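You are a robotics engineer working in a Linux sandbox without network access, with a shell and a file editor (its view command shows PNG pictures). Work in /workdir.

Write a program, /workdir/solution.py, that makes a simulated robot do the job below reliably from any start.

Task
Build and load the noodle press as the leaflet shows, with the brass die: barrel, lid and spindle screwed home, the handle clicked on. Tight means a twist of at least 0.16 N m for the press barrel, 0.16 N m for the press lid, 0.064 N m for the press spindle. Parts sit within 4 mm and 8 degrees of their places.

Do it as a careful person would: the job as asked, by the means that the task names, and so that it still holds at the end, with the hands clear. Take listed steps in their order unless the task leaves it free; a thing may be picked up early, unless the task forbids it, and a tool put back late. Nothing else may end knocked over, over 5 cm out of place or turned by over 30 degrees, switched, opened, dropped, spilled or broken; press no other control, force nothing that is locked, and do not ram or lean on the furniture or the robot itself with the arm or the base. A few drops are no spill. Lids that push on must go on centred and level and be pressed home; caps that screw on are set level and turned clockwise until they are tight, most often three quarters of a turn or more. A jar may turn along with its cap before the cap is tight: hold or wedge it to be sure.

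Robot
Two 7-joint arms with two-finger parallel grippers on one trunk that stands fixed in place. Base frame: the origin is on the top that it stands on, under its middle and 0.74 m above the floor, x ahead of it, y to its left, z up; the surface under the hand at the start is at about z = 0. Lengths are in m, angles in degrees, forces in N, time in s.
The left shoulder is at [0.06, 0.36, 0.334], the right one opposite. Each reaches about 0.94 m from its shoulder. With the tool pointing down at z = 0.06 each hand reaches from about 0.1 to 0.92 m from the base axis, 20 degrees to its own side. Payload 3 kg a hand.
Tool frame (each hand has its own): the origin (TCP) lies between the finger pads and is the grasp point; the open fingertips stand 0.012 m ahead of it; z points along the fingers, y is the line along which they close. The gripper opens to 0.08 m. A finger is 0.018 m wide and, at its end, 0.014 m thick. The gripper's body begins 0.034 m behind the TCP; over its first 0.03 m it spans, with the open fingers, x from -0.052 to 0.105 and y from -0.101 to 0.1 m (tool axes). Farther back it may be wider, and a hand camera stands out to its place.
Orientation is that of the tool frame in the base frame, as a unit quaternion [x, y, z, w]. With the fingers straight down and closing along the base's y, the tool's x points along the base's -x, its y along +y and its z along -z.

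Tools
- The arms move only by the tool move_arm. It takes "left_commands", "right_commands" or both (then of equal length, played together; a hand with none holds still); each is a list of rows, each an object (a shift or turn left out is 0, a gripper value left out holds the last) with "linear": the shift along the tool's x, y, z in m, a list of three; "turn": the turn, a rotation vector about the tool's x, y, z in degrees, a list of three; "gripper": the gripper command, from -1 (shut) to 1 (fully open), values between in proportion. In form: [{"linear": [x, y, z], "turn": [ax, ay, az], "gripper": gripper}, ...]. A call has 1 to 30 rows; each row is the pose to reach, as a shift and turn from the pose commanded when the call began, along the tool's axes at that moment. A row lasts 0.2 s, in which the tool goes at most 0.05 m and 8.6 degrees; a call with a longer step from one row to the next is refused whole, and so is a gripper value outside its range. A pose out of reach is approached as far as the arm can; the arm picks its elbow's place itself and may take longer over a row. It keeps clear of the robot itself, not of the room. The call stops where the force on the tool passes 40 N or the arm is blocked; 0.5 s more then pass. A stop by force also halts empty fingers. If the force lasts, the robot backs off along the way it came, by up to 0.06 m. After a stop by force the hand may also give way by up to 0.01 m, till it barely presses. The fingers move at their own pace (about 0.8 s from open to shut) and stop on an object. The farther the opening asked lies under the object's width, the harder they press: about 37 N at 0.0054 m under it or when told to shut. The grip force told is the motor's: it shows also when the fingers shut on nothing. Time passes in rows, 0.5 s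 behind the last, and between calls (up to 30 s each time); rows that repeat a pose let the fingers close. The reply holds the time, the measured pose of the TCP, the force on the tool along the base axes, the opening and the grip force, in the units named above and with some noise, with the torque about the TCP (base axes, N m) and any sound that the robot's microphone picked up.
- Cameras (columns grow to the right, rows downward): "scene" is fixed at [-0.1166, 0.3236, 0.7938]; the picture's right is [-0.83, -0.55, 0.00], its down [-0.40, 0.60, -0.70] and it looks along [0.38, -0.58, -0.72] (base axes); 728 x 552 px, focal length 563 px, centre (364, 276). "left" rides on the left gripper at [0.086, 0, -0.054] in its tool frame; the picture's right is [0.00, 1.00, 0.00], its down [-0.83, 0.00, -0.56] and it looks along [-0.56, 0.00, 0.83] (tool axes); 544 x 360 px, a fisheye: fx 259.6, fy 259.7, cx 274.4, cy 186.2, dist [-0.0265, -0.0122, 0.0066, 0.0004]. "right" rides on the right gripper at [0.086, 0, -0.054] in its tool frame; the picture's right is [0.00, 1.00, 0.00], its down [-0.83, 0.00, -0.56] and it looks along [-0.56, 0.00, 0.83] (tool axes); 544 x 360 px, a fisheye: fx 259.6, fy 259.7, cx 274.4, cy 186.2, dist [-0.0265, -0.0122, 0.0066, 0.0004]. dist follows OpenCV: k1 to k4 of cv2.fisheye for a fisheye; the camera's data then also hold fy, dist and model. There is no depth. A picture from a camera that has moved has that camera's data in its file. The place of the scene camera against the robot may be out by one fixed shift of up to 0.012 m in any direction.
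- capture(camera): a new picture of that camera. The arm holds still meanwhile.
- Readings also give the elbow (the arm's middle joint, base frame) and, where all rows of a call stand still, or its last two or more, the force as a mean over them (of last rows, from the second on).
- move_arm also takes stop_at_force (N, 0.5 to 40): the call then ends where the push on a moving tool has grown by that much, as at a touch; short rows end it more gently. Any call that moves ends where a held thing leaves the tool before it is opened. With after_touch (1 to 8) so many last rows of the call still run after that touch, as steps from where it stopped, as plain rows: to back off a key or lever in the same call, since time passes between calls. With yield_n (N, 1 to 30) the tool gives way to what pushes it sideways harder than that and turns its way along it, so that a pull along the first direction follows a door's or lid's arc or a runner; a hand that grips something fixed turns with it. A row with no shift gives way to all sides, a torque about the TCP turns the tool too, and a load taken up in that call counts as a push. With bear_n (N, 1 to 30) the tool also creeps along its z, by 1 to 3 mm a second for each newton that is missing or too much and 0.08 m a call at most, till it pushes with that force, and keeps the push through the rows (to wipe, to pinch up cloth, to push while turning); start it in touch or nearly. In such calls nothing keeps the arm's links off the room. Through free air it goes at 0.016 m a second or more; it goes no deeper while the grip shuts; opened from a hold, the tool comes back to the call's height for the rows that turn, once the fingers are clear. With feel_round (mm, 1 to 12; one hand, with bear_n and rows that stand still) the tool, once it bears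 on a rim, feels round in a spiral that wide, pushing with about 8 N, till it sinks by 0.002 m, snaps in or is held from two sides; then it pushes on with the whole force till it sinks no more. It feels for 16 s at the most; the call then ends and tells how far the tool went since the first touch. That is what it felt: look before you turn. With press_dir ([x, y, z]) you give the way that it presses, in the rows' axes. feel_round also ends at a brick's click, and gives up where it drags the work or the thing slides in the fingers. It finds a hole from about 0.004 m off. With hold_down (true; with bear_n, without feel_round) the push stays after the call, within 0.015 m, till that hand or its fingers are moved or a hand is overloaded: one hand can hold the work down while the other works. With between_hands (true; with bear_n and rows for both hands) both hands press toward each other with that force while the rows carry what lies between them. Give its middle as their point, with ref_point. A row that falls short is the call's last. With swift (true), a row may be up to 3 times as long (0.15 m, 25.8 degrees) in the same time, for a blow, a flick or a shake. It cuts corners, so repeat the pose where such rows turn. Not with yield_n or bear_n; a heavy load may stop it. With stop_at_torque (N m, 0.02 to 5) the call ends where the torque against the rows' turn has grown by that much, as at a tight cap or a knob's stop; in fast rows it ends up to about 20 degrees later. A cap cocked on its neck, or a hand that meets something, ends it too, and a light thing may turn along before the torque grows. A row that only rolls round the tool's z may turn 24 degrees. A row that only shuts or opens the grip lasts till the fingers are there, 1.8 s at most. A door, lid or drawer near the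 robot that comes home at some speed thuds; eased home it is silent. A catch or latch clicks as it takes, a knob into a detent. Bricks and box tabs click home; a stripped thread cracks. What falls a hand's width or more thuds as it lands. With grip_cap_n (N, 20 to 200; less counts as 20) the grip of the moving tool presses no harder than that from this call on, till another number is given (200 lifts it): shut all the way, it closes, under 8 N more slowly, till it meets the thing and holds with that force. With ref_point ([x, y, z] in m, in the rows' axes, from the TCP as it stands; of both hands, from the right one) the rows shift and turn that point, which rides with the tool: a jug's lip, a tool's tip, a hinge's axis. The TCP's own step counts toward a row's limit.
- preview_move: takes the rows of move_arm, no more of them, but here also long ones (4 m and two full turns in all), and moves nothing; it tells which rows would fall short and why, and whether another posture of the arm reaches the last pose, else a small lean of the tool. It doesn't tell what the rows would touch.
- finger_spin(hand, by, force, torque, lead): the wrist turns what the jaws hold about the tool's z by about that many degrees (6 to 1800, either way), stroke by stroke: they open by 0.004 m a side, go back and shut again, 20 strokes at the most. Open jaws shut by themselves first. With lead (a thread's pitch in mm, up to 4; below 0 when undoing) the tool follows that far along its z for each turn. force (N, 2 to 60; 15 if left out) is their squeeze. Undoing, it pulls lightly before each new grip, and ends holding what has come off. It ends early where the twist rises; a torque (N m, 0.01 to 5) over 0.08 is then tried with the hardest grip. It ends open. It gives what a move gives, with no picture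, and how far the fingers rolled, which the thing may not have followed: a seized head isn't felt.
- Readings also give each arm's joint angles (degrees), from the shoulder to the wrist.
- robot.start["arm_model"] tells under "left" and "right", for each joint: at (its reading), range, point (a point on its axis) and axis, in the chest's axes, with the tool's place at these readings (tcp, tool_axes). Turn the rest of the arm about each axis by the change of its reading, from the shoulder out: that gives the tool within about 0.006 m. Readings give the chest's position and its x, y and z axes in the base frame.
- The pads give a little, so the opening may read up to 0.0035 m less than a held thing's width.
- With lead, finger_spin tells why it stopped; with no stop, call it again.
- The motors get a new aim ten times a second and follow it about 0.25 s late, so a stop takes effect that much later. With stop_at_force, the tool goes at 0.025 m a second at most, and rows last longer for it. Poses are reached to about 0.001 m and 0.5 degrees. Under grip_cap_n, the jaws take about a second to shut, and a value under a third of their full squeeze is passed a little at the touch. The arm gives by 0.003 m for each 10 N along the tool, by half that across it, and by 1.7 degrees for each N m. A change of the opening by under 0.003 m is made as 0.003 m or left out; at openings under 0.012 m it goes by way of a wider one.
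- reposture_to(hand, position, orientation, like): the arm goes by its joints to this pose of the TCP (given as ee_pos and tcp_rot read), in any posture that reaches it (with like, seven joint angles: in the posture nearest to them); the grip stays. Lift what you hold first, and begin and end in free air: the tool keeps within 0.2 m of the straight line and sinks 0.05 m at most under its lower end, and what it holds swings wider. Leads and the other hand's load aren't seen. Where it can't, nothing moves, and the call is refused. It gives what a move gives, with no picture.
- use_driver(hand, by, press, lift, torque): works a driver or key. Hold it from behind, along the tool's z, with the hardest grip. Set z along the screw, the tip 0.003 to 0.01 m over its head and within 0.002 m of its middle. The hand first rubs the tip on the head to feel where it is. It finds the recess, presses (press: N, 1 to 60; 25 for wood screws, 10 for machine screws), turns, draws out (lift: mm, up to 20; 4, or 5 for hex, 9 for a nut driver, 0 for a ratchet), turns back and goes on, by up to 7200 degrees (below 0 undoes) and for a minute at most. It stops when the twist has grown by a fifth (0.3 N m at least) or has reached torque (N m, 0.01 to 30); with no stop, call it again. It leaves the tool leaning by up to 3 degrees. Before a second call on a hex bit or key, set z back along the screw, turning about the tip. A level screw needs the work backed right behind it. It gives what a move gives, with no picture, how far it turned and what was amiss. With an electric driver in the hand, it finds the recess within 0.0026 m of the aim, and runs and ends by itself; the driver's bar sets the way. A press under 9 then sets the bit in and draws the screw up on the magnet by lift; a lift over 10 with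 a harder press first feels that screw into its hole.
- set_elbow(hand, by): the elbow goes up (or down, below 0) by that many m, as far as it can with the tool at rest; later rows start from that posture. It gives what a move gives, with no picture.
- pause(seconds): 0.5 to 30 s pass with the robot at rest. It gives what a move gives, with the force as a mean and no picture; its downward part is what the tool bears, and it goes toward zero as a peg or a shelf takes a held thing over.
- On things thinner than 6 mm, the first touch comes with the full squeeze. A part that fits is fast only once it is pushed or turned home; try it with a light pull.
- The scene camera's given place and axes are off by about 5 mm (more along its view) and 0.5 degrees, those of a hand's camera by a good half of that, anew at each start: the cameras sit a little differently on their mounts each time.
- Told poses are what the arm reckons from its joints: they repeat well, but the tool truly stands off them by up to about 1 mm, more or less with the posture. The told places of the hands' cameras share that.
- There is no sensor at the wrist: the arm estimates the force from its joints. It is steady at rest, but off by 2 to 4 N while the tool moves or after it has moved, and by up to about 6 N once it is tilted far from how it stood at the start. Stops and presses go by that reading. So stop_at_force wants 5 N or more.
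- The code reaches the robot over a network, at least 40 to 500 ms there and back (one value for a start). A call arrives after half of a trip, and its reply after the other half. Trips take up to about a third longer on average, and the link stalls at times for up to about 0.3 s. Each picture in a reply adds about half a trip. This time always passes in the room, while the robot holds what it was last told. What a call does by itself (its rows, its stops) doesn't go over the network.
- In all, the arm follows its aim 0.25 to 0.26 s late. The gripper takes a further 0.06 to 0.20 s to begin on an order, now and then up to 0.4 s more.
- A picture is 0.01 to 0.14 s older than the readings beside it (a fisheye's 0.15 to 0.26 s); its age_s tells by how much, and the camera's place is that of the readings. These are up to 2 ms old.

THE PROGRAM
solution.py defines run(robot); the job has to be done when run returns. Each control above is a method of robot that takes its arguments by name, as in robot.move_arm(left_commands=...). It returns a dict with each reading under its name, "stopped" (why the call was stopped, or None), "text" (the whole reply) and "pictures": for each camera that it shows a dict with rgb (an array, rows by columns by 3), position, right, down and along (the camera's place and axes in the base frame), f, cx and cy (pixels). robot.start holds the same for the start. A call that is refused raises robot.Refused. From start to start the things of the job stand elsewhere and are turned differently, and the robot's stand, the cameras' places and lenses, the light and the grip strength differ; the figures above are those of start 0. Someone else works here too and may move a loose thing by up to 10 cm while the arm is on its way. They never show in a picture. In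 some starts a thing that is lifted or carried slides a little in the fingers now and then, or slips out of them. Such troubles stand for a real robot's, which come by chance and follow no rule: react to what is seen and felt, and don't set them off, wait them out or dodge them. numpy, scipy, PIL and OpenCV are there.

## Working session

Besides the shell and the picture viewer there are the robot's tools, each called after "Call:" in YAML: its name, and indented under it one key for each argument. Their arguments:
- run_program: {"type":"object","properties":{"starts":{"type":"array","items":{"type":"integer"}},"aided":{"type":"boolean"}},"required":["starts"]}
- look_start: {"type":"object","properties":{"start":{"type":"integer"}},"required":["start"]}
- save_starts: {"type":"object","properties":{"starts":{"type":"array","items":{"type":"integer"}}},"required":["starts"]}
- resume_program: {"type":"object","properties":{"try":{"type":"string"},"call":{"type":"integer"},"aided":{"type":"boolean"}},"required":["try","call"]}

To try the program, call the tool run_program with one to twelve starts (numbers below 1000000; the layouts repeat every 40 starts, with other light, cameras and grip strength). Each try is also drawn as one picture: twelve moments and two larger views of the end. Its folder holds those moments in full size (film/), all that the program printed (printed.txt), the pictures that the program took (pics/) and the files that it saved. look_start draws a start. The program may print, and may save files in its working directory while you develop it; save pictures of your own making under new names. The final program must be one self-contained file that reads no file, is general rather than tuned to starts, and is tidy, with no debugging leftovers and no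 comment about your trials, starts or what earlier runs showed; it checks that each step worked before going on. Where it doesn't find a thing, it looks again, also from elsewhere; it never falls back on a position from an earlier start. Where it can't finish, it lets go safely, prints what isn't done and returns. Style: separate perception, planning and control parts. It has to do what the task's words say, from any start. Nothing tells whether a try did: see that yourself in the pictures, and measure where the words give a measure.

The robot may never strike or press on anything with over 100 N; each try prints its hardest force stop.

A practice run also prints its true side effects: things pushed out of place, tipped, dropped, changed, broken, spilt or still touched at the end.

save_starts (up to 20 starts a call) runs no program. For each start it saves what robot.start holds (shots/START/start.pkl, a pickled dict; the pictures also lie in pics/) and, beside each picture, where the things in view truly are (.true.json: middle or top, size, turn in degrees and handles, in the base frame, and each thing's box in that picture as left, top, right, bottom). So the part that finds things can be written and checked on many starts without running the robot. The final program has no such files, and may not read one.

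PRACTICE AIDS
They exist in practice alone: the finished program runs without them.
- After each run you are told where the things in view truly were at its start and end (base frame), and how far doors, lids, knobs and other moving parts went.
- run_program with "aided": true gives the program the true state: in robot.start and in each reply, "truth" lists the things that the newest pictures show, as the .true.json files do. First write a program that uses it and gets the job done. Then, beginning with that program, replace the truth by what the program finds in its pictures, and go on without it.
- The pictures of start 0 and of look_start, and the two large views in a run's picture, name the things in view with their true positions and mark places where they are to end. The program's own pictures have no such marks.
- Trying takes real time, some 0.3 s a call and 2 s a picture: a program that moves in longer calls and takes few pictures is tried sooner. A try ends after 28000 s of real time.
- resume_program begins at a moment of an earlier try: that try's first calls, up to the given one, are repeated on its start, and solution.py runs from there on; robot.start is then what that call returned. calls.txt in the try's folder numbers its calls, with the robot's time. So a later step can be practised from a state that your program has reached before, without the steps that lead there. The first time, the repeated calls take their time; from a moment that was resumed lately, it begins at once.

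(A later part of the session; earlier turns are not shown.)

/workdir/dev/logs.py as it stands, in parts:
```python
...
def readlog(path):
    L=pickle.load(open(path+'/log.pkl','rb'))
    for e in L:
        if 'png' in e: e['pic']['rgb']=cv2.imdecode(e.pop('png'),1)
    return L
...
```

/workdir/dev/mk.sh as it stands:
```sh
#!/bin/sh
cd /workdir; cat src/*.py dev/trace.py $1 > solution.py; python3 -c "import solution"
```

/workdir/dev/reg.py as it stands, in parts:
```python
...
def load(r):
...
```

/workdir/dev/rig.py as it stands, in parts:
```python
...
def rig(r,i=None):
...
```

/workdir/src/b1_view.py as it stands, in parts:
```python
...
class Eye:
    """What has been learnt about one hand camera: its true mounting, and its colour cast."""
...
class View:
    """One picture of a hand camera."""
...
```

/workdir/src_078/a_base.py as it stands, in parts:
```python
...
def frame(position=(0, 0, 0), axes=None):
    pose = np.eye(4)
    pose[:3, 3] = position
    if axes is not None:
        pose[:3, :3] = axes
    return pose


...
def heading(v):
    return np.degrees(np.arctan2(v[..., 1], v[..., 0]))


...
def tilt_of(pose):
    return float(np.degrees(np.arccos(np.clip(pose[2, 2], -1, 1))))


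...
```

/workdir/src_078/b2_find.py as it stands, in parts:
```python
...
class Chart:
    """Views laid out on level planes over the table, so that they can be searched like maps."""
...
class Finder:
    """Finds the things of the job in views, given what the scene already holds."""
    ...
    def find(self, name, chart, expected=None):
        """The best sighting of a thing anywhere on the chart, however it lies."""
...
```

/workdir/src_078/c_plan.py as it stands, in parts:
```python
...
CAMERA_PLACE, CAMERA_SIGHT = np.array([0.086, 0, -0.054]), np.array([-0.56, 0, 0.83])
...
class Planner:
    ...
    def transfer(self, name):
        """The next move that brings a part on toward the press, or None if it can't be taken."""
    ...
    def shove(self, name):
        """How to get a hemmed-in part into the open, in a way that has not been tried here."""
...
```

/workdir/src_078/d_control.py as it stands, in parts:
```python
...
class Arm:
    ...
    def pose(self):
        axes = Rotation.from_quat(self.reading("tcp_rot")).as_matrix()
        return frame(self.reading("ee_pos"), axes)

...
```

View /workdir/runs/079_start39/film.png

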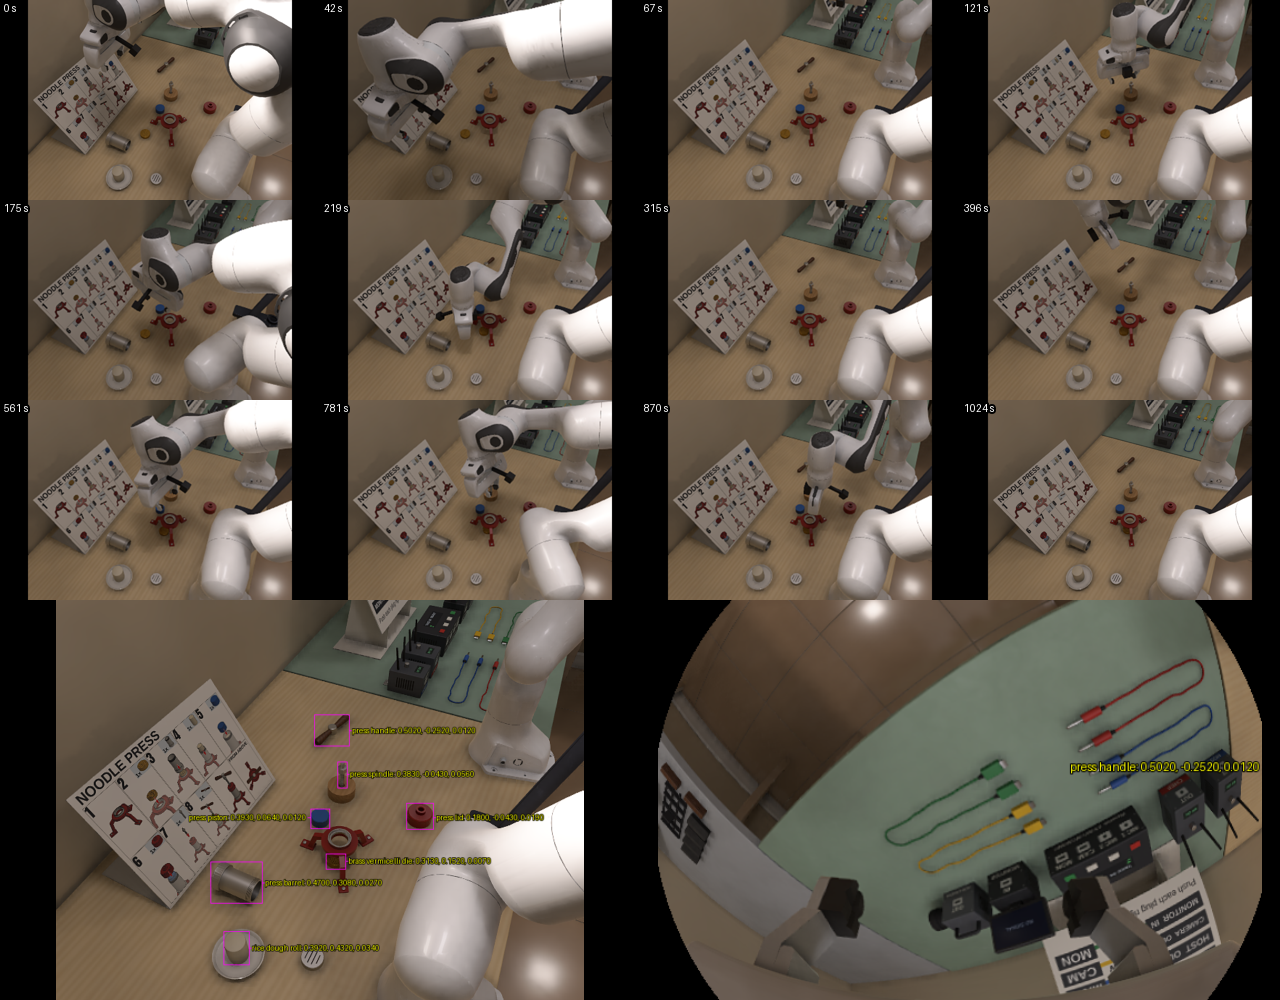

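```bash
cd /workdir && sed -n 148,313p src/a_base.py; ls runs/079_start39 runs/079_start39/pics | head -80 | tr '\n' ' '
```

```text
def ring(radius, height, at=(0, 0)):
    """A circle, from its radius and height in millimetres."""
    return drum(radius / 1000, height / 1000 - 0.0001, height / 1000, at=at)


def lathe(*profile):
    """The cones of a turned part, from its profile: pairs of radius and height in millimetres."""
    return tuple(drum(r0 / 1000, z0 / 1000, z1 / 1000, r1 / 1000)
                 for (r0, z0), (r1, z1) in zip(profile, profile[1:]) if z1 > z0)


LEGS = (0, 120, 240)


def stand_legs():
    cones = []
    for leg in LEGS:
        hip, knee, ankle = (tuple(r * level(leg) + z * UP)
                            for r, z in ((0.036, 0.056), (0.058, 0.049), (0.071, 0.004)))
        cones += [Cone(hip, knee, 0.007, 0.007), Cone(knee, ankle, 0.007, 0.007),
                  drum(0.017, 0, 0.005, at=0.078 * level(leg)[:2])]
    return tuple(cones)


def handle_grips():
    cones = []
    for way in (1, -1):
        root, swell, end = ((way * x, 0, 0.0125) for x in (0.012, 0.067, 0.074))
        cones += [Cone(root, swell, 0.007, 0.011), Cone(swell, end, 0.011, 0.0075)]
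    return tuple(cones)


HUB_EDGES = (*lathe((13, 0), (13, 21), (11, 23)), ring(5.5, 0.1))


def hexagonal(radius, bottom, top):
    """The edges of a hexagonal prism, as thin rods; two of its corners lie on the x axis."""
    corners = [[tuple(radius * level(angle) + height * UP) for angle in range(0, 420, 60)]
               for height in (bottom, top)]
    pairs = [pair for row in corners for pair in zip(row, row[1:])] + list(zip(*corners))[:6]
    return tuple(Cone(a, b, 0.0001, 0.0001) for a, b in pairs)


@dataclass(frozen=True)
class Kind:
    """What is known beforehand of a kind of thing."""
    colour: str
    solids: tuple         # a few cones that enclose it
    trim: str = ""        # a second colour, if some of it has one
    edges: tuple = ()     # the cones whose rims and flanks show in a picture, if not its solids
    plain: tuple = ()     # the cones that show its colour, if not its solids
    core: tuple = ()      # cones that hide what is behind them, but have no edges of their own
    hollow: Cone = None   # the space inside it that can be looked into
    rests: tuple = (0,)   # the angles about its x axis at which it can rest, the likeliest first
    period: int = 0       # the turn about its axis after which it looks the same; 0 if it is round
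    least: float = 0.08   # the lowest score at which it counts as seen
    lookalike: float = 0.17   # the score that other things may reach which merely resemble it

    @property
    def faintest(self):
        """The lowest score at which it counts as seen once it has proved hard to see."""
        return 0.4 * self.least

    @property
    def colours(self):
        return (self.colour, self.trim) if self.trim else (self.colour,)

    @property
    def height(self):
        return max(cone.end[2] for cone in self.solids)


KINDS = {
    "stand": Kind(
        "red", lathe((40, 55), (40, 63), (26, 63), (26, 72)) + stand_legs(),
        edges=(*lathe((39.7, 54.7), (39.7, 62.7)), ring(25.8, 72.2),
               *(ring(3.8, 7.5, 0.086 * level(leg)[:2]) for leg in LEGS)),
        plain=stand_legs(), period=120),
    "saucer": Kind("steel", lathe((40, 0), (50, 13)), edges=(ring(50, 13),)),
    "block": Kind("beech", lathe((35, 0), (35, 30))),
    "die": Kind(
        "brass", lathe((22, 0), (22, 14)), edges=lathe((21, 0), (22, 1), (22, 13), (21, 14)),
        plain=lathe((7, 12), (7, 14)), rests=(0, 90), lookalike=0.33),
    "barrel": Kind(
        "steel", lathe((29, 0), (29, 19), (25.5, 19), (25.5, 92)),
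        edges=(*lathe((29, 0), (29, 19), (25.6, 19), (25.6, 91), (24.6, 92)),
               ring(22.8, 92), ring(20.8, 20), ring(26, 0.1)),
        hollow=drum(0.0228, 0.019, 0.1), rests=(92.7, 0, 180), least=0.15),
    "dough": Kind("cream", lathe((20, 0), (20, 60)), edges=lathe((20, 0.5), (20, 58.5)),
                  rests=(0, 90), least=0.15),
    "piston": Kind(
        "blue", lathe((22, 0), (22, 24)),
        edges=lathe((19.8, 0), (21.8, 2), (21.8, 23), (20.8, 24)), rests=(0, 90)),
    "lid": Kind(
        "red", lathe((29, 0), (29, 27), (12, 27), (12, 37)),
        edges=(*lathe((28, 0), (29, 1), (29, 25.5), (27, 27.5), (12, 27.5), (12, 37)),
               ring(5.9, 37), ring(26, 0.1)),
        rests=(0, 90, 180)),
    "spindle": Kind(
        "steel", lathe((6, 0), (6, 72), (10.5, 72), (10.5, 86), (5, 86), (5, 100)),
        edges=(*lathe((5.8, 0), (5.8, 72)), *hexagonal(0.0115, 0.072, 0.086),
               *lathe((5, 86), (5, 99), (4, 100))),
        plain=lathe((6, 40), (6, 84), (10, 84), (10, 86), (5, 86), (5, 100)),
        core=lathe((10.3, 72.5), (10.3, 85.5)), rests=(86.7,), period=60, lookalike=0.2),
    "handle": Kind(
        "walnut", lathe((13, 0), (13, 23)) + handle_grips(), trim="steel",
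        edges=HUB_EDGES + handle_grips(), plain=handle_grips(), rests=(0, 90, 180), period=180,
        least=0.15),
}
SHAPES = {**KINDS, "hub": Kind("steel", HUB_EDGES, core=handle_grips())}


def box_points(xs, ys, zs):
    return np.stack(np.meshgrid(xs, ys, zs), -1).reshape(-1, 3)


FINGERTIP = 0.012


def finger_bodies(opening):
    """The corners of the convex pieces of both fingers, in the tool's frame."""
    pad = box_points((-0.009, 0.009), (0.0, 0.014), (FINGERTIP, -0.008))
    shank = np.vstack([box_points((-0.010, 0.010), (0.003, 0.017), (-0.004,)),
                       box_points((-0.011, 0.011), (0.014, 0.028), (-0.016, -0.034))])
    return [(body + opening / 2 * Y) * (1, side, 1) for body in (pad, shank) for side in (1, -1)]


def cones_of(name, pose):
    return [cone.placed(pose) for cone in KINDS[name].solids]


@cache
def surface_of(name):
    return np.vstack([cone.surface(around=24) for cone in KINDS[name].solids])


def middle_of(name, pose):
    return apply(pose, KINDS[name].height / 2 * UP)


def foot_of(name, pose):
    """The point just over the table under a thing's middle, as a list of one."""
    return np.array([[*middle_of(name, pose)[:2], 0.003]])


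def on_table(name, axes, place):
    """The pose of a thing with these axes that touches the table with its middle over `place`."""
    pose = frame(axes=axes)
    lowest = apply(pose, surface_of(name))[:, 2].min()
    return shifted(pose, (*(place[:2] - middle_of(name, pose)[:2]), -lowest))


def resting(name, rest, yaw=0.0, place=(0.0, 0.0)):
    return on_table(name, turn(UP, yaw) @ turn(X, rest), place)


def propped(name, pose):
    """Whether this is the spindle lying with one end up on something."""
    return name == "spindle" and 0.12 < abs(pose[2, 2]) < 0.9


class Trouble(Exception):
    """A step did not work out; the message says how."""

runs/079_start39: calls.txt film film.png pics printed.txt solution.py  runs/079_start39/pics: 000_left.json 000_left.png 000_right.json 000_right.png 000_scene.json 000_scene.png 013_left.json 013_left.png 016_left.json 016_left.png 020_left.json 020_left.png 024_left.json 024_left.png 034_right.json 034_right.png 037_right.json 037_right.png 041_right.json 041_right.png 045_right.json 045_right.png 050_right.json 050_right.png 054_right.json 054_right.png 057_right.json 057_right.png 061_right.json 061_right.png 065_right.json 065_right.png 077_left.json 077_left.png 081_left.json 081_left.png 084_left.json 084_left.png 088_left.json 088_left.png 091_left.json 091_left.png 102_right.json 102_right.png 120_right.json 120_right.png 124_right.json 124_right.png 129_right.json 129_right.png 138_right.json 138_right.png 142_right.json 142_right.png 145_right.json 145_right.png 148_right.json 148_right.png 152_right.json 152_right.png 155_right.json 155_right.png 158_right.json 158_right.png 162_right.json 162_right.png 170_left.json 170_left.png 173_left.json 173_left.png 176_left.json 
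```

```bash
cd /workdir && dev/mk.sh && echo ok
```

```text
ok
```

Call:
run_program:
  starts: [39]
  aided: true

```text
start 39: the program ran to its end; ended at 1350 s after 528 calls; force stops 0; side effects: none; picture: runs/080_start39/film.png
truly, at the start (base frame, m): brass vermicelli die middle [0.393, 0.216, 0.007], turned -84.0 degrees; rice dough roll middle [0.392, 0.432, 0.034], turned 68.0 degrees; press piston middle [0.393, 0.064, 0.012], turned -9.0 degrees; press barrel middle [0.47, 0.308, 0.027], turned -179.0 degrees; press lid middle [0.18, -0.043, 0.019], turned 113.0 degrees; press spindle middle [0.383, -0.043, 0.056], turned -83.0 degrees; press handle middle [0.502, -0.252, 0.012], turned -102.0 degrees; leaflet middle [0.659, 0.196, 0.133], turned -92.0 degrees; spindle block middle [0.383, -0.042, 0.015], turned 97.0 degrees; dough saucer middle [0.392, 0.432, 0.007], turned 68.0 degrees
truly, at the end (base frame, m): press barrel middle [0.31, 0.14, 0.108], turned -44.0 degrees; press lid middle [0.31, 0.14, 0.162], turned 96.0 degrees; press spindle middle [0.31, 0.14, 0.217], turned -15.0 degrees; press handle middle [0.31, 0.14, 0.264], turned -90.0 degrees
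Trying again, as the fingers did not get hold of the dough.
Trying again, as the spindle slipped out of the fingers.
Trying again, as the handle slipped out of the fingers.
Trying again, as the handle slipped out of the fingers.
The press is built and loaded.
```

```bash
cd /workdir && awk '$2>140 && $2<420' runs/079_start39/calls.txt | grep -v preview | awk '{printf "%s:%s:%s ", $1,$2,substr($4,1,4)}'; echo; ls runs/079_start39/film; cat runs/079_start39/pics/102_right.json | head -30
```

```text
56:143.1:move 57:144.9:move 58:145.3:capt 60:151.7:move 61:152.1:capt 63:156.9:move 64:157.3:capt 66:164.5:move 67:164.9:capt 69:171.7:move 70:172.1:capt 72:180.6:move 73:185.0:repo 74:188.7:repo 76:196.1:move 77:198.7:move 78:199.1:capt 80:201.4:move 81:203.2:move 82:206.3:move 83:208.1:move 84:209.8:move 85:211.6:move 86:213.0:paus 87:214.5:paus 88:215.9:paus 89:217.3:move 90:219.3:move 92:226.8:move 93:229.2:move 94:229.6:capt 96:235.9:move 97:236.4:capt 99:256.8:move 100:258.6:move 101:259.1:capt 102:261.3:move 103:265.7:move 104:268.6:move 105:270.4:move 106:272.8:move 108:277.7:move 109:278.1:capt 111:284.5:move 112:284.9:capt 114:292.3:move 115:292.7:capt 117:299.1:move 118:299.5:capt 120:304.4:move 121:304.8:capt 123:309.3:move 124:309.8:capt 126:314.2:move 127:314.7:capt 129:319.2:move 130:319.6:capt 132:325.7:move 133:328.7:repo 134:333.2:repo 136:339.2:move 137:339.7:capt 139:344.2:move 140:344.6:capt 142:349.1:move 143:349.6:capt 145:354.1:move 146:354.5:capt 148:362.1:move 149:362.6:capt 151:367.1:move 152:367.5:capt 154:372.0:move 155:372.4:capt 157:376.9:move 158:377.4:capt 160:382.5:move 161:386.0:repo 162:389.7:repo 164:395.8:move 165:396.3:capt 167:400.8:move 168:401.2:capt 170:405.7:move 171:406.2:capt 173:410.7:move 174:411.1:capt 176:419.3:move 177:419.8:capt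 
00_0s.png
01_42s.png
02_67s.png
03_121s.png
04_175s.png
05_219s.png
06_315s.png
07_396s.png
08_561s.png
09_781s.png
10_870s.png
11_1024s.png
{"position": [0.47, 0.2583, 0.1312], "right": [0.4954, -0.8687, 0.0029], "down": [-0.7184, -0.4079, 0.5634], "along": [-0.4883, -0.2812, -0.8262], "f": 259.6, "cx": 274.4, "cy": 186.2, "fy": 259.7, "dist": [-0.0265, -0.0122, 0.0066, 0.0004], "model": "fisheye", "age_s": 0.231}
```

```bash
cd /workdir && ls runs/079_start39/pics/*.png | xargs -n1 basename | tr '\n' ' ' | cut -c1-700; python3 - <<'EOF'
import cv2,glob,numpy as np,json
fs=sorted(glob.glob('/workdir/runs/079_start39/pics/*.png'))
sel=[f for f in fs if 88<=int(f.split('/')[-1][:3])<=140]
ims=[]
for f in sel:
    im=cv2.imread(f); j=json.load(open(f[:-4]+'.json')); print(f[-13:],j['position'])
    im=np.clip(im*1.4,0,255).astype(np.uint8); cv2.putText(im,f[-13:-4],(5,20),0,.6,(0,255,0)); ims.append(cv2.resize(im,(435,288)))
while len(ims)%3: ims.append(ims[0]*0)
cv2.imwrite('/workdir/v/a.png',np.vstack([np.hstack(ims[i:i+3]) for i in range(0,len(ims),3)]))
EOF
```

```text
000_left.png 000_right.png 000_scene.png 013_left.png 016_left.png 020_left.png 024_left.png 034_right.png 037_right.png 041_right.png 045_right.png 050_right.png 054_right.png 057_right.png 061_right.png 065_right.png 077_left.png 081_left.png 084_left.png 088_left.png 091_left.png 102_right.png 120_right.png 124_right.png 129_right.png 138_right.png 142_right.png 145_right.png 148_right.png 152_right.png 155_right.png 158_right.png 162_right.png 170_left.png 173_left.png 176_left.png 180_left.png 183_left.png 186_left.png 189_left.png 193_left.png 201_right.png 204_right.png 207_right.png 210_right.png 214_right.png 217_right.png 220_right.png 223_right.png 231_left.png 234_left.png 238_le
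/088_left.png [0.225, 0.1446, 0.1876]
/091_left.png [0.3533, 0.3019, 0.3002]
102_right.png [0.47, 0.2583, 0.1312]
120_right.png [0.3095, 0.2, 0.3388]
124_right.png [0.4226, 0.1352, 0.3394]
129_right.png [0.3491, 0.1631, 0.1796]
138_right.png [0.2173, 0.1383, 0.3388]
```

View /workdir/v/a.png

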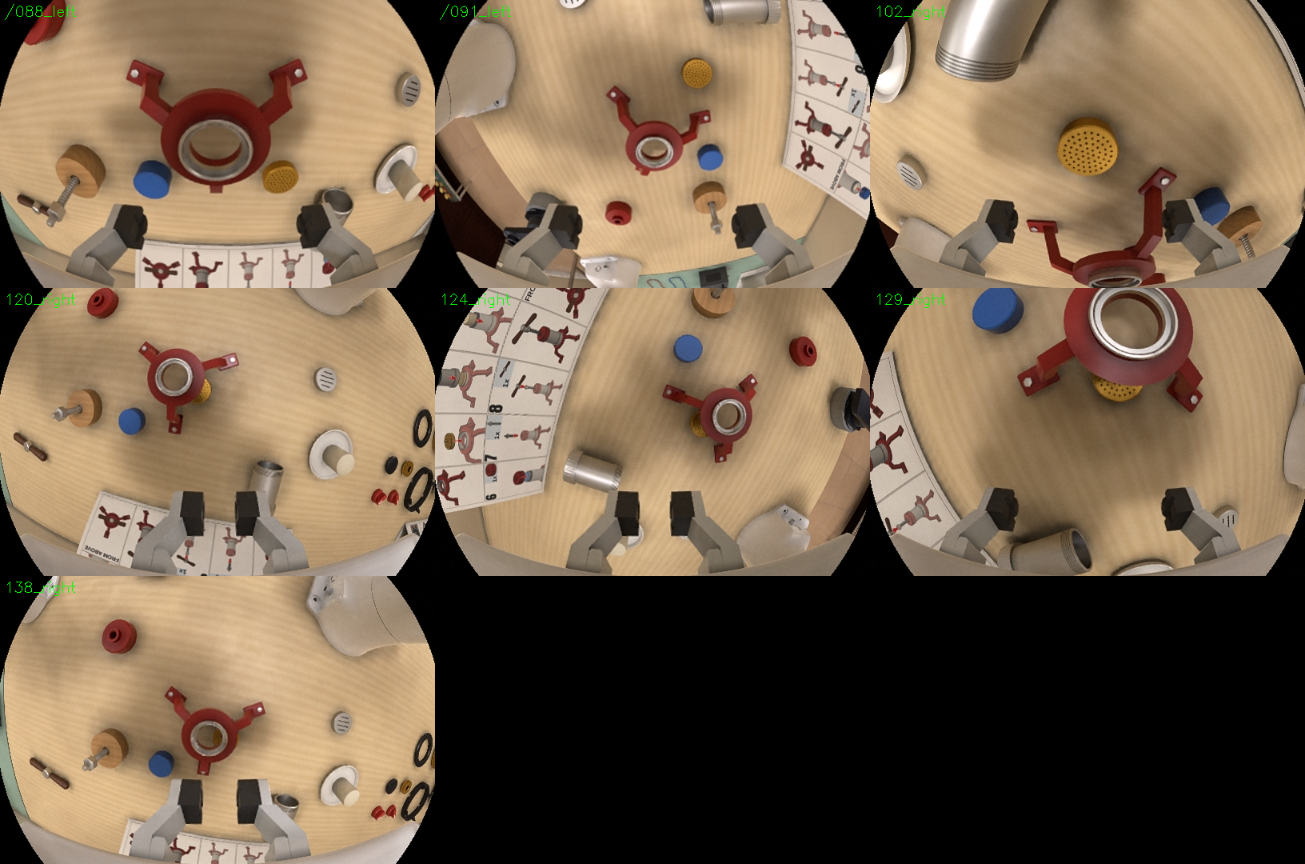

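```bash
cd /workdir && cat dev/env.py; cat dev/st1.py | head -50; cat dev/show.py; sed -n 1,145p src/b1_view.py
```

```text
import sys,glob,time,pickle,os
sys.path.insert(0,'/workdir/dev')
from logs import readlog,save,grid
exec(''.join(open(f).read() for f in sorted(glob.glob('/workdir/src/*.py'))))
np.set_printoptions(precision=4,suppress=True,linewidth=170)
RUNS=sorted(glob.glob('runs/026_*')+glob.glob('runs/027_*'))
NAMES={'brass vermicelli die':'die','rice dough roll':'dough','press piston':'piston','press barrel':'barrel','press lid':'lid','press spindle':'spindle','press handle':'handle','dough saucer':'saucer','spindle block':'block','steel ribbon die':'ribbon','leaflet':'leaflet'}
HT=dict(die=.014,dough=.06,piston=.024,barrel=.092,lid=.037,spindle=.1,handle=.023,saucer=.014,block=.03,ribbon=.014,leaflet=.265)
def true_pose(n,t):
    R=turn(UP,t['yaw'])@turn(Y,t['tilt']) if t['tilt']>45 else turn(UP,t['yaw'])
    return frame(np.array(t['centre'])-R[:,2]*HT[n]/2,R)
def truth(es):
    T={}
    for e in es:
        for t in e['truth']:
            if t['name'] in NAMES: T[NAMES[t['name']]]=true_pose(NAMES[t['name']],t)
    if 'ribbon' in T: T['stand']=frame((T['ribbon'][0,3]+.05,T['ribbon'][1,3]-.24,0))
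    return T
def mkview(e,eyes):
    v=View(e['pic'],eyes[e['arm']],e['tool'],e['gap']); v.rgb=e['pic']['rgb']; v.tag=e['tag']; return v
def set_wood(eyes,L):
    for a,eye in eyes.items():
        vs=[mkview(e,eyes) for e in L if e['tag']=='survey' and e['arm']==a]
        G=box_points(np.linspace(.15,.5,30),np.linspace(-.6,.5,80),(0,))
        eye.wood=np.median(np.vstack([sample(v.chroma,v.project(G))[sample(v.free,v.project(G))>.99] for v in vs]),0)
def overlay(v,items,f=3,box=None,pad=25,size=None):
    im=cv2.resize(v.rgb,None,fx=f,fy=f,interpolation=cv2.INTER_CUBIC); allp=[]
    im=np.clip(im*(110/max(np.median(v.rgb),60)),0,255).astype(np.uint8)
    cs,_=cv2.findContours(cv2.resize(v.free,None,fx=f,fy=f).round().astype(np.uint8),cv2.RETR_LIST,cv2.CHAIN_APPROX_NONE); cv2.drawContours(im,cs,-1,(255,0,255),1)
    for j,(n,pose) in enumerate(items):
        E=Edges(v,n,pose,3); allp.append(E.pixels)
        for u,w in E.pixels: cv2.circle(im,(int(round((u+.5)*f-.5)),int(round((w+.5)*f-.5))),1,[(0,255,0),(0,255,255),(255,255,0)][j%3],-1)
    if size:
        c=(allp[0].mean(0) if len(allp[0]) else np.array([272,180]))*f; im=cv2.getRectSubPix(im,(size,size),tuple(map(float,c)))
    cv2.putText(im,v.tag,(3,13),0,.45,(255,255,255))
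    return im
def prepared(r):
    L=readlog(r); eyes={a:Eye() for a in('left','right')}; set_wood(eyes,L); T=truth(L[:8]); S={}
    for a in eyes:
        vs=[mkview(e,eyes) for e in L if e['tag']=='stand' and e['arm']==a]
        if len(vs)>=3: S[a]=calibrate(eyes[a],T['stand'],vs)[0]
    return L,eyes,T,S
def ortho(v,o,u,w,n,res,tick=0.01):
    a=(np.arange(n)-n/2+.5)*res; P=o+a[None,:,None]*u+a[:,None,None]*w
    im=np.clip(sample(v.rgb,v.project(P))*1.5,0,255).astype(np.uint8)
    for k in range(-20,21):
        for j in range(-20,21): cv2.circle(im,(int(n/2+k*tick/res),int(n/2+j*tick/res)),1 if (k or j) else 3,(0,255,255),-1)
    return im
import glob,re,sys,numpy as np,collections
good=collections.defaultdict(list); bad=collections.defaultdict(list)
for f in sorted(glob.glob('runs/*/trace.txt')):
    run=f.split('/')[1]
    if int(run[:3])<int(sys.argv[1]): continue
    for l in open(f):
        m=re.match(r'\s*([\d.]+)\s+see (\d+) (\w+) ([\d.]+) (True|False) err \[(.*?)\]',l)
        if m:
            e=np.linalg.norm(eval(m[6])); (good if e<10 else bad)[m[3]].append((float(m[4]),run[:3]+':'+run[9:],m[2]))
for n in good:
    g=sorted(good[n]); b=sorted(bad[n])[::-1]
    print(n,len(g),'low true',[ '%.2f %s/%s'%x for x in g[:5]],'p10 %.2f'%g[len(g)//10][0]); print('    high false',['%.2f %s/%s'%x for x in b[:5]])
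"""show.py run idx,idx,.. [cols] [scale] [crop]  : logged pictures"""
from env import *
def lview(e):
    eye=Eye(); eye.mount=e['mount']; eye.wood=e['wood']; v=View(e['pic'],eye,e['tool'],e['gap']); v.rgb=e['pic']['rgb']; v.tag=e['tag']; return v
def rdir(x): return x if os.path.isdir(x) else glob.glob('runs/'+x.replace(':','_start'))[0]
if __name__=='__main__':
    L=readlog(rdir(sys.argv[1])); f=float(sys.argv[4]) if len(sys.argv)>4 else 1; ims=[]
    for i in map(int,sys.argv[2].split(',')):
        im=L[i]['pic']['rgb'].copy()
        if len(sys.argv)>5: x0,x1,y0,y1=map(int,sys.argv[5].split(',')); im=im[y0:y1,x0:x1]
        im=cv2.resize(im,None,fx=f,fy=f,interpolation=cv2.INTER_CUBIC); cv2.putText(im,'%d %s'%(i,L[i]['tag']),(4,14),0,0.5,(0,255,0)); ims.append(im)
    save('v/a.png',grid(ims,int(sys.argv[3]) if len(sys.argv)>3 else 3))

# =============================================================================================
# Perception
# =============================================================================================

# A colour is a stretch of the plane of tints (see View.tint): its two ends and its half width.
COLOURS = {
    "wood": ((-0.035, 0.07), (0.025, -0.05), 0.05),
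    "red": ((0.35, 0.22), (1.15, 0.10), 0.20),
    "blue": ((-0.30, 0.50), (-0.65, 0.85), 0.16),
    "brass": ((0.12, -0.42), (0.18, -0.95), 0.12),
    "steel": ((-0.05, 0.11), (-0.13, 0.26), 0.055),
    "cream": ((-0.045, 0.065), (-0.065, 0.11), 0.035),
    "walnut": ((0.08, 0.16), (0.26, -0.12), 0.07),
    "beech": ((0.085, -0.04), (0.16, -0.23), 0.045),
}
SHADE_CAST = np.array([-0.075, 0.14], np.float32)


def likeness(tint, colour):
    """From 0 to 1, how well these tints suit the named colour."""
    start, end, width = (np.array(value, np.float32) for value in COLOURS[colour])
    offset, span = tint - start, end - start
    along = np.clip(offset @ span / (span @ span), 0, 1)
    miss = np.linalg.norm(offset - along[..., None] * span, axis=-1)
    return np.clip(2 - 1.5 * miss / width, 0, 1)


class Eye:
    """What has been learnt about one hand camera: its true mounting, and its colour cast."""

    def __init__(self):
        self.mount = np.eye(4)
        self.wood = np.zeros(2, np.float32)


class View:
    """One picture of a hand camera."""

    def __init__(self, picture, eye, tool, gap):
        axes = np.stack([picture["right"], picture["down"], picture["along"]], axis=1)
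        self.told = frame(picture["position"], Rotation.from_matrix(axes).as_matrix())
        self.eye, self.tool, self.gap = eye, tool, gap
        self.focal = np.array([picture["f"], picture["fy"]])
        self.centre = np.array([picture["cx"], picture["cy"]])
        self.lens = np.append(picture["dist"][::-1], 1.0)
        rgb = cv2.GaussianBlur(picture["rgb"].astype(np.float32), (0, 0), 0.7)
        self.chroma = np.log((rgb[..., ::2] + 6) / (rgb[..., 1:2] + 6))
        self.light = np.log(rgb.mean(axis=2) + 6)
        tone = np.log(rgb + 25)
        self.tone = np.dstack([tone.mean(axis=2), 2.5 * (tone[..., ::2] - tone[..., 1:2])])
        rows, columns = np.indices(self.light.shape)
        self.field = np.float32(np.hypot(columns - self.centre[0], rows - self.centre[1])
                                < 0.99 * self.focal[0])
        self.free = self.field * (1 - self.hand_mask())

    @property
    def camera(self):
        return self.told @ self.eye.mount

    @cached_property
    def shine(self):
        """Log brightness, measured from that of the table's wood."""
        wood = (np.linalg.norm(self.chroma - self.eye.wood, axis=2) < 0.05) & (self.free > 0)
        return self.light - np.median(self.light[wood] if wood.any() else self.light)

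    @cached_property
    def tint(self):
        """Log red/green and log blue/green, measured from the table's wood to take out the
        camera's colour cast, and without the warm cast that things have in the shade."""
        return self.chroma - self.eye.wood - np.clip(self.shine, -0.4, 0.4)[..., None] * SHADE_CAST

    def project(self, points, camera=None):
        camera = self.camera if camera is None else camera
        local = (points - camera[:3, 3]) @ camera[:3, :3]
        off_axis = np.hypot(local[..., :1], local[..., 1:2]) + 1e-12
        angle = np.minimum(np.arctan2(off_axis, local[..., 2:]), 1.5)
        bent = angle * np.polyval(self.lens, angle ** 2)
        return self.centre + self.focal * bent * local[..., :2] / off_axis

    def cover(self, clouds, spare=0):
        """A mask of the pixels that convex bodies, given as clouds of points, take up."""
        mask = np.zeros(self.chroma.shape[:2], np.uint8)
        for cloud in clouds:
            hull = cv2.convexHull(self.project(cloud).round().astype(np.int32))
            cv2.fillConvexPoly(mask, hull, 1)
        return cv2.dilate(mask, np.ones((2 * spare + 1,) * 2, np.uint8))

    def hand_mask(self):
        bodies = [apply(self.tool, body) for body in finger_bodies(self.gap)]
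        bodies += [apply(self.tool, box_points((-0.02, 0.021), (y, y + 0.02), (-0.033, -0.05)))
                   for y in np.arange(-0.1, 0.09, 0.02)]
        return self.cover(bodies, spare=3)

    def visible(self, points, pixels):
        """For each point, which of a row of pixels show it or its surroundings, not the hand."""
        local = apply(np.linalg.inv(self.tool), points)
        in_front = (local[:, :1] > 0.012) & (local[:, 2:] > -0.03)
        return np.where(in_front, sample(self.field, pixels), sample(self.free, pixels))


def sample(image, pixels):
    """The image's values at an array of pixel positions; 0 outside it."""
    grid = pixels.reshape(-1, pixels.shape[-2], 2).astype(np.float32)
    values = cv2.remap(image, grid, None, cv2.INTER_LINEAR)
    return values.reshape(pixels.shape[:-1] + image.shape[2:])


def outline(cones, viewpoint):
    """Points on the rims and flanks of cones as seen from a viewpoint, and the way they run."""
    points, tangents, rims = [], [], set()
    for cone in cones:
        axis, first, second = cone.cross_axes()
        start, end = np.array(cone.start), np.array(cone.end)
        for middle, radius in ((cone.start, cone.start_radius), (cone.end, cone.end_radius)):
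            if radius < 0.001 or (middle, radius) in rims:
                continue
            rims.add((middle, radius))
            phi = np.linspace(0, 2 * np.pi, max(12, int(radius * 2000)), endpoint=False)[:, None]
            spokes = np.cos(phi) * first + np.sin(phi) * second
            points.append(middle + radius * spokes)
            tangents.append(np.cross(axis, spokes))
        length, along = np.linalg.norm(end - start), (viewpoint - start) @ axis
        outward = viewpoint - start - along * axis
        radius = cone.start_radius + (cone.end_radius - cone.start_radius) * along / length
        if length > 0.005 and np.linalg.norm(outward) > abs(radius):
            spread = np.degrees(np.arccos(radius / np.linalg.norm(outward)))
            shares = np.linspace(0, 1, int(length / 0.003) + 2)[1:-1, None]
            for spoke in (turn(axis, way * spread) @ unit(outward) for way in (1, -1)):
                foot, head = start + cone.start_radius * spoke, end + cone.end_radius * spoke
                points.append(foot + shares * (head - foot))
                tangents.append(np.tile(unit(head - foot), (len(shares), 1)))
    return np.vstack(points), np.vstack(tangents)


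def in_sight(points, viewpoint, cones, hollow=None):
    """Which points no cone hides from the viewpoint; a hollow is cut out of the cones."""
    reach = np.array([0.3, 1, 2, 3.5, 5, 7, 10, 14, 19, 25, 32, 40, 50, 62, 70, 76, 92]) / 1000
    rays = points[:, None] + reach[:, None] * unit(viewpoint - points)[:, None]
    room = np.min([cone.clearance(rays) for cone in cones], axis=0)
    if hollow:
        room = np.maximum(room, -hollow.clearance(rays))
    return room.min(axis=1) > -0.0002
```

```bash
cd /workdir && cat > dev/u1.py <<'EOF'
import sys; sys.path.insert(0,'/workdir/dev')
from rig import *
import json
def pv(f,eye):
    j=json.load(open(f+'.json')); j['rgb']=cv2.imread(f+'.png')[...,::-1]
    ax=np.stack([j['right'],j['down'],j['along']],1); cam=frame(j['position'],Rotation.from_matrix(ax).as_matrix())
    m=frame(CAMERA_PLACE,Rotation.from_matrix(np.array([[0,1,0],[-.83,0,-.56],[-.56,0,.83]]).T).as_matrix())
    v=View(j,eye,cam@np.linalg.inv(m),0.08); v.rgb=j['rgb']; v.tag=f[-9:]; return v
if __name__=='__main__':
    sc,pl=rig('080:39'); L=readlog('runs/080_start39'); e=[e for e in L if e['arm']=='right'][-1]; eye=Eye(); eye.wood=e['wood']; eye.mount=e['mount']
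    print(sc.things['stand'][:2,3],heading(sc.things['stand'][:3,0]))
    F=Finder(sc); P='runs/079_start39/pics/'
    for fs in (['120_right','124_right'],['129_right'],['138_right','142_right']):
        vs=[pv(P+f,eye) for f in fs]; s=F.find('die',Chart(vs,(0.33,0.16),(0.2,0.2))); print(fs,s.pose[:3,3],tilt_of(s.pose),round(s.score,2),s.support,s.fill,s.free, vs[0].tool[:3,3], vs[0].tool[:3,2])
        if fs[0]=='120_right':
            sc.things['die']=s.pose; t=pl.transfer('die'); print(t); sh=pl.shove('die'); print(sh.arm.name,sh.shift,sh.on_top,sh.tool[:3,3],sh.tool[:3,2])
EOF
python3 dev/u1.py
```

```text
[0.3111 0.1402] 0.011222783603266407
['120_right', '124_right'] [0.3422 0.1817 0.022 ] 89.99999999999999 0.11 0.30960803089694383 0.4600039 0.9666346 [0.3715 0.2114 0.2592] [-0.3292 -0.0576 -0.9425]
None
right [-0.0031 -0.0349  0.    ] False [0.3443 0.2215 0.032 ] [-0.1964 -0.28   -0.9397]
['129_right'] [0.3259 0.1694 0.    ] 0.0 0.0 0.6318521924566856 0.0 0.9871171 [0.376  0.2203 0.1001] [-0.1377 -0.3019 -0.9433]
['138_right', '142_right'] [0.312  0.1595 0.    ] 0.0 0.04 0.1367919332266246 0.38322183 0.8853275 [0.2796 0.1493 0.2593] [-0.3262 -0.0589 -0.9435]
```

```bash
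cd /workdir && grep -h -i "shove" runs/0[4-8]*/trace.txt | cut -c1-150 | tail -25; cat dev/trace.py | head -120
```

```text
 252.5  shove barrel right top [420.7, 87.5, 70.8] [54.6, 83.8, 0.0] lean 0 swing 0 cpu 9.5
 680.7  shove handle right top [255.3, -412.2, 38.5] [83.6, -54.8, 0.0] lean 35 swing 0 cpu 6.5
 731.1  shove handle right top [254.8, -408.3, 38.5] [99.9, -5.0, 0.0] lean 35 swing 0 cpu 5.7
 768.9  shove handle right push [191.2, -509.1, 24.4] [35.3, 54.6, 0.0] lean 35 swing -90 cpu 5.1
 225.1  shove barrel right top [420.2, 86.1, 70.8] [54.4, 83.9, 0.0] lean 0 swing 0 cpu 10.3
1037.2  shove handle left push [107.4, -204.3, 24.4] [19.5, -29.0, 0.0] lean 35 swing -90 cpu 6.2
1099.3  shove handle left push [159.3, -197.1, 23.8] [2.3, -34.9, 0.0] lean 20 swing -30 cpu 5.8
 201.8  shove barrel right top [420.3, 85.6, 70.8] [54.7, 83.7, 0.0] lean 0 swing 0 cpu 10.0
 559.9  shove dough right top [360.5, -34.0, 75.0] [86.6, 50.0, 0.0] lean 35 swing 0 cpu 14.5
 267.2  shove barrel right top [346.4, 148.2, 70.8] [44.9, 47.0, 0.0] lean 0 swing -0 cpu 8.6
 310.6  shove barrel left push [261.3, 116.6, 37.9] [33.2, 11.1, 0.0] lean 20 swing -90 cpu 4.7
 630.9  shove barrel right push [441.9, 134.6, 37.9] [2.1, -34.9, 0.0] lean 20 swing 90 cpu 8.3
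 210.9  shove barrel right push [357.0, 226.3, 37.9] [-56.6, 32.0, 0.0] lean 20 swing -90 cpu 9.3
 643.9  shove barrel right push [441.2, 136.4, 37.9] [2.2, -34.9, 0.0] lean 20 swing 90 cpu 8.3
 689.5  shove barrel right push [440.8, 114.3, 37.9] [2.2, -34.9, 0.0] lean 20 swing 90 cpu 6.6
 733.0  shove barrel left push [442.7, 92.7, 37.9] [6.6, -99.8, 0.0] lean 20 swing -90 cpu 1.0
 792.1  shove barrel right top [460.8, -84.9, 70.8] [12.6, -99.2, 0.0] lean 0 swing 90 cpu 5.6
 211.2  shove barrel right top [421.1, 86.8, 70.8] [55.3, 83.3, 0.0] lean 0 swing 0 cpu 12.9
 252.6  shove barrel left push [416.9, 16.6, 35.5] [3.9, 64.9, 0.0] lean 0 swing -180 cpu 10.7
 783.6  shove handle right top [215.2, -362.6, 40.6] [98.7, -16.2, 0.0] lean 50 swing -0 cpu 15.0
 848.2  shove handle right push [195.2, -474.6, 25.0] [14.8, 98.9, 0.0] lean 50 swing -90 cpu 14.9
 209.3  shove barrel right top [346.4, 146.0, 70.8] [24.1, 25.4, 0.0] lean 0 swing -0 cpu 13.9
 255.2  shove barrel left push [260.2, 119.8, 37.9] [33.5, 10.0, 0.0] lean 20 swing -90 cpu 10.8
 236.5  shove barrel right push [358.7, 225.3, 37.9] [-56.7, 31.7, 0.0] lean 20 swing -90 cpu 15.6
 225.8  shove barrel right push [340.8, 102.6, 37.9] [15.1, 31.6, 0.0] lean 20 swing 0 cpu 12.8


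# ---- development trace (not part of the final program) ----
import pickle, time, functools, traceback
_NAMES={'brass vermicelli die':'die','rice dough roll':'dough','press piston':'piston','press barrel':'barrel','press lid':'lid','press spindle':'spindle','press handle':'handle','dough saucer':'saucer','spindle block':'block'}
_LOG=[]; _TRUE={}; _OUT=open('trace.txt','w'); _J={}
def _t(*a):
    print('%6.1f'%(_J['job'].link.readings['time_s'] if 'job' in _J else 0),*a,file=_OUT,flush=True)
def _r(v,k=1000,n=1): return np.round(np.asarray(v,float)*k,n).tolist()
def _err(name,pose):
    t=_TRUE.get(name)
    if t is None: return '(not in view)'
    return 'err %s tilt %.0f/%s'%(_r(middle_of(name,pose)-t['centre']),tilt_of(pose),t['tilt'])+(' yaw %.0f/%s'%(heading(pose[:3,0]),t['yaw']) if name in('handle','spindle') else '')
_call=Link.call
def _call2(self,tool,**kw):
    q0=self.readings.get(kw.get('hand','')+'_joint angles'); t0=self.readings['time_s']
    try: r=_call(self,tool,**kw)
    except Trouble as e:
        _t('   REFUSED',str(e)[:150],_r(q0 or [],1,0),_r(kw.get('like',[]),1,0),_r(kw.get('position',[]),1,2)); raise
    if tool=='capture':
        _TRUE.clear()
        for t in r.get('truth') or []:
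            if t['name'] in _NAMES: _TRUE[_NAMES[t['name']]]=t
        a=next(a for a in _J['job'].arms if a.name==kw['camera']); p=dict(r['pictures'][a.name]); rgb=p.pop('rgb')
        st=[f.name for f in traceback.extract_stack() if f.name in('sweep','calibrate','search','search_press','confirm','close_on','seating','at_home','askew','click_on')]
        _LOG.append(dict(tag=(st[-1] if st else '?')+' '+_J.get('name',''),arm=a.name,pic=p,png=cv2.imencode('.png',rgb)[1],truth=r.get('truth'),tool=a.pose,gap=a.gap,joints=a.joints,
                         mount=a.eye.mount.copy(),wood=a.eye.wood.copy(),things={k:v.copy() for k,v in _J['job'].scene.things.items()},mounted=list(_J['job'].scene.press),in_hand=a.grasp and a.grasp.in_hand.copy(),t=self.readings['time_s']))
    elif r.get('stopped') and kw.get('stop_at_force')==12:
        a=next(a for a in _J['job'].arms if a.name+'_commands' in kw); _t('   TOUCH',r['stopped'][:150],_r(a.pose[:3,3]),_r(a.reading('force'),1),_r(a.reading('moment'),1,2),_r(a.joints,1,0))
    elif (r.get('stopped') and 'as was asked' not in r['stopped']) or r.get('heard') or tool=='finger_spin':
        _t('  ',tool,(r.get('stopped') or '')[:(200 if 'feel_round' in kw else 75)],r.get('heard') or '',r.get('fingers rolled',''))
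    elif tool=='set_elbow': _t('   elbow',_r(q0,1,0),'->',_r(r[kw['hand']+'_joint angles'],1,0))
    elif tool=='reposture_to': _t('   reposture',kw['hand'],_r(kw['position'],1,2),'from',_r(q0,1,0),'to',_r(kw['like'],1,0),'got',_r(r[kw['hand']+'_joint angles'],1,0),'%.1fs'%(r['time_s']-t0)) if abs(kw['position'][1])<.9 and abs(q0[2]+90)+abs(q0[1]+30)>3 else None
    elif tool=='preview_move' and 'fall short' in r['text']: _t('   preview',r['text'][:330].replace('\n',' '))
    return r
Link.call=_call2
def _wrap(cls,fn,before=None,after=None):
    f=getattr(cls,fn)
    def g(self,*a,**k):
        if before: before(self,*a,**k)
        t0=time.process_time(); r=f(self,*a,**k); _J['cpu']=time.process_time()-t0
        if after: after(self,r,*a,**k)
        return r
    setattr(cls,fn,g)
_wrap(Job,'fit',lambda s,n:(_J.update(name=n),_t('FIT',n)))
_wrap(Job,'recover',lambda s,n:_t('RECOVER',n,_r(min(s.arms,key=lambda a:a.parked).pose[:3,3],1,3)))
_wrap(Lookout,'accept',None,lambda s,r,n,x:_t(' see',len(_LOG)-1,n,'%.2f'%x.score,r,_err(n,x.pose)) if _J.get('name') or not r else None)
_wrap(Lookout,'calibrate',None,lambda s,r:_t(' press',_r(s.scene.things['stand'][:3,3]),*[_r(a.eye.mount[:3,3]) for a in s.mover.arms]))
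_wrap(Planner,'transfer',None,lambda s,r,n:_t(' plan',n,'NONE') if r is None else _t(' plan',n,r.grasp.arm.name,'press' if r.rest is None else 'table %s tilt %.0f'%(_r(r.goal[:3,3],1,3),tilt_of(r.goal)),'lean %.0f->%.0f'%(180-tilt_of(r.grasp.tool),180-tilt_of(r.goal@np.linalg.inv(r.grasp.in_hand))),'open %.3f cost %.1f cpu %.1f'%(r.grasp.opening,r.grasp.cost,_J['cpu'])))
def _fit(tag):
    def f(s,r,n,pose,v):
        v=v[0] if isinstance(v,list) else v
        d=np.linalg.inv(v.tool)
        _t(' '+tag,len(_LOG)-1,'%.2f/%.2f'%(r.support,r.fill),'moved',_r((d@r.pose-d@pose)[:3,3]),'%.1f deg'%angle_between(pose,r.pose),_err(n,r.pose),'gap %.4f'%v.gap,'(before %s)'%_err(n,pose) if tag=='hanging' else '')
    return f
_wrap(Finder,'leaning',None,lambda s,r,n,v:_t(' leaning',len(_LOG)-1,'%.2f'%r.support,'%.1f deg'%tilt_of(r.pose),_err(n,r.pose)))
for _n in('gripped','hanging','on_press'): _wrap(Finder,_n,None,_fit(_n))
_wrap(Finder,'slide',None,lambda s,r,n,h,a,b:_t(' slide',len(_LOG)-1,'%.2f'%r.support,_r((r.pose-h)[:3,3]),'%.1f deg'%angle_between(r.pose,h),_err(n,b.tool@r.pose),'(before %s)'%_err(n,b.tool@h)))
_wrap(Finder,'loaded',None,lambda s,r,v:_t(' loaded',r))
_wrap(Planner,'shove',None,lambda s,r,n:_t(' shove',n,r.arm.name,'top' if r.on_top else 'push',_r(r.tool[:3,3]),_r(r.shift),'lean %.0f swing %.0f cpu %.1f'%(180-tilt_of(r.tool),heading(np.cross(r.tool[:3,1],UP))-heading(r.shift),_J['cpu'])))
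_wrap(Arm,'feel_round',lambda s,f:_J.update(p0=s.pose[:3,3]),lambda s,r,*a:_t('  round',_r(s.pose[:3,3]-_J['p0']),_r(s.pose[:3,3]),'part z %.4f'%(s.pose@s.grasp.in_hand)[2,3] if s.grasp else '',_r(s.reading('force'),1)))
_wrap(Mover,'cross',None,lambda s,r,a,g:None if r else _t('  no cross',a.name,_r(a.aim[:3,3],1,2),_r(a.joints,1,0),'->',_r(g[:3,3],1,2),_r(a.kinematics.posture(g),1,0)))
_wrap(Mover,'climb',lambda s,a:_t('  CLIMB',a.name,_r(a.aim[:3,3],1,2)))
_wrap(Arm,'wipe',None,lambda s,r,*a:_t('  wipe',_r(s.pose[:3,3]),_r(s.reading('force'),1)))
_wrap(Arm,'feel',None,lambda s,r,h,f,**k:_t('  feel',r,'to %.4f at'%h,_r(s.pose[:3,3]),'part z %.4f'%(s.pose@s.grasp.in_hand)[2,3] if s.grasp else '',_r(s.reading('force'),1)) if r or f!=12 else None)
_wrap(Arm,'grip_softly',None,lambda s,r,w,q:_t('  soft',s.gap,s.reading('finger_force'),r,q))
_wrap(Arm,'grip',None,lambda s,r,w:_t('  grip',r,s.gap,s.reading('finger_force'),_r(s.pose[:3,3]),_r(s.reading('force'),1)) if not r else None)
_wrap(Arm,'orbit',None,lambda s,r,*a:_t('  orbit',_r((s.pose@s.grasp.in_hand)[:3,3]),_r(s.reading('force'),1)))
_wrap(Arm,'spin',None,lambda s,r,*a:_t('  spin',s.name,r,_r(s.pose[:3,3])))
_Tr=Trouble.__init__
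Trouble.__init__=lambda s,m:(_Tr(s,m),_t('TROUBLE',m[:140]))[0]
def run(robot):
    _J['job']=Job(robot)
    try: _J['job'].run()
    finally:
        _t('END'); pickle.dump(_LOG,open('log.pkl','wb'))
```

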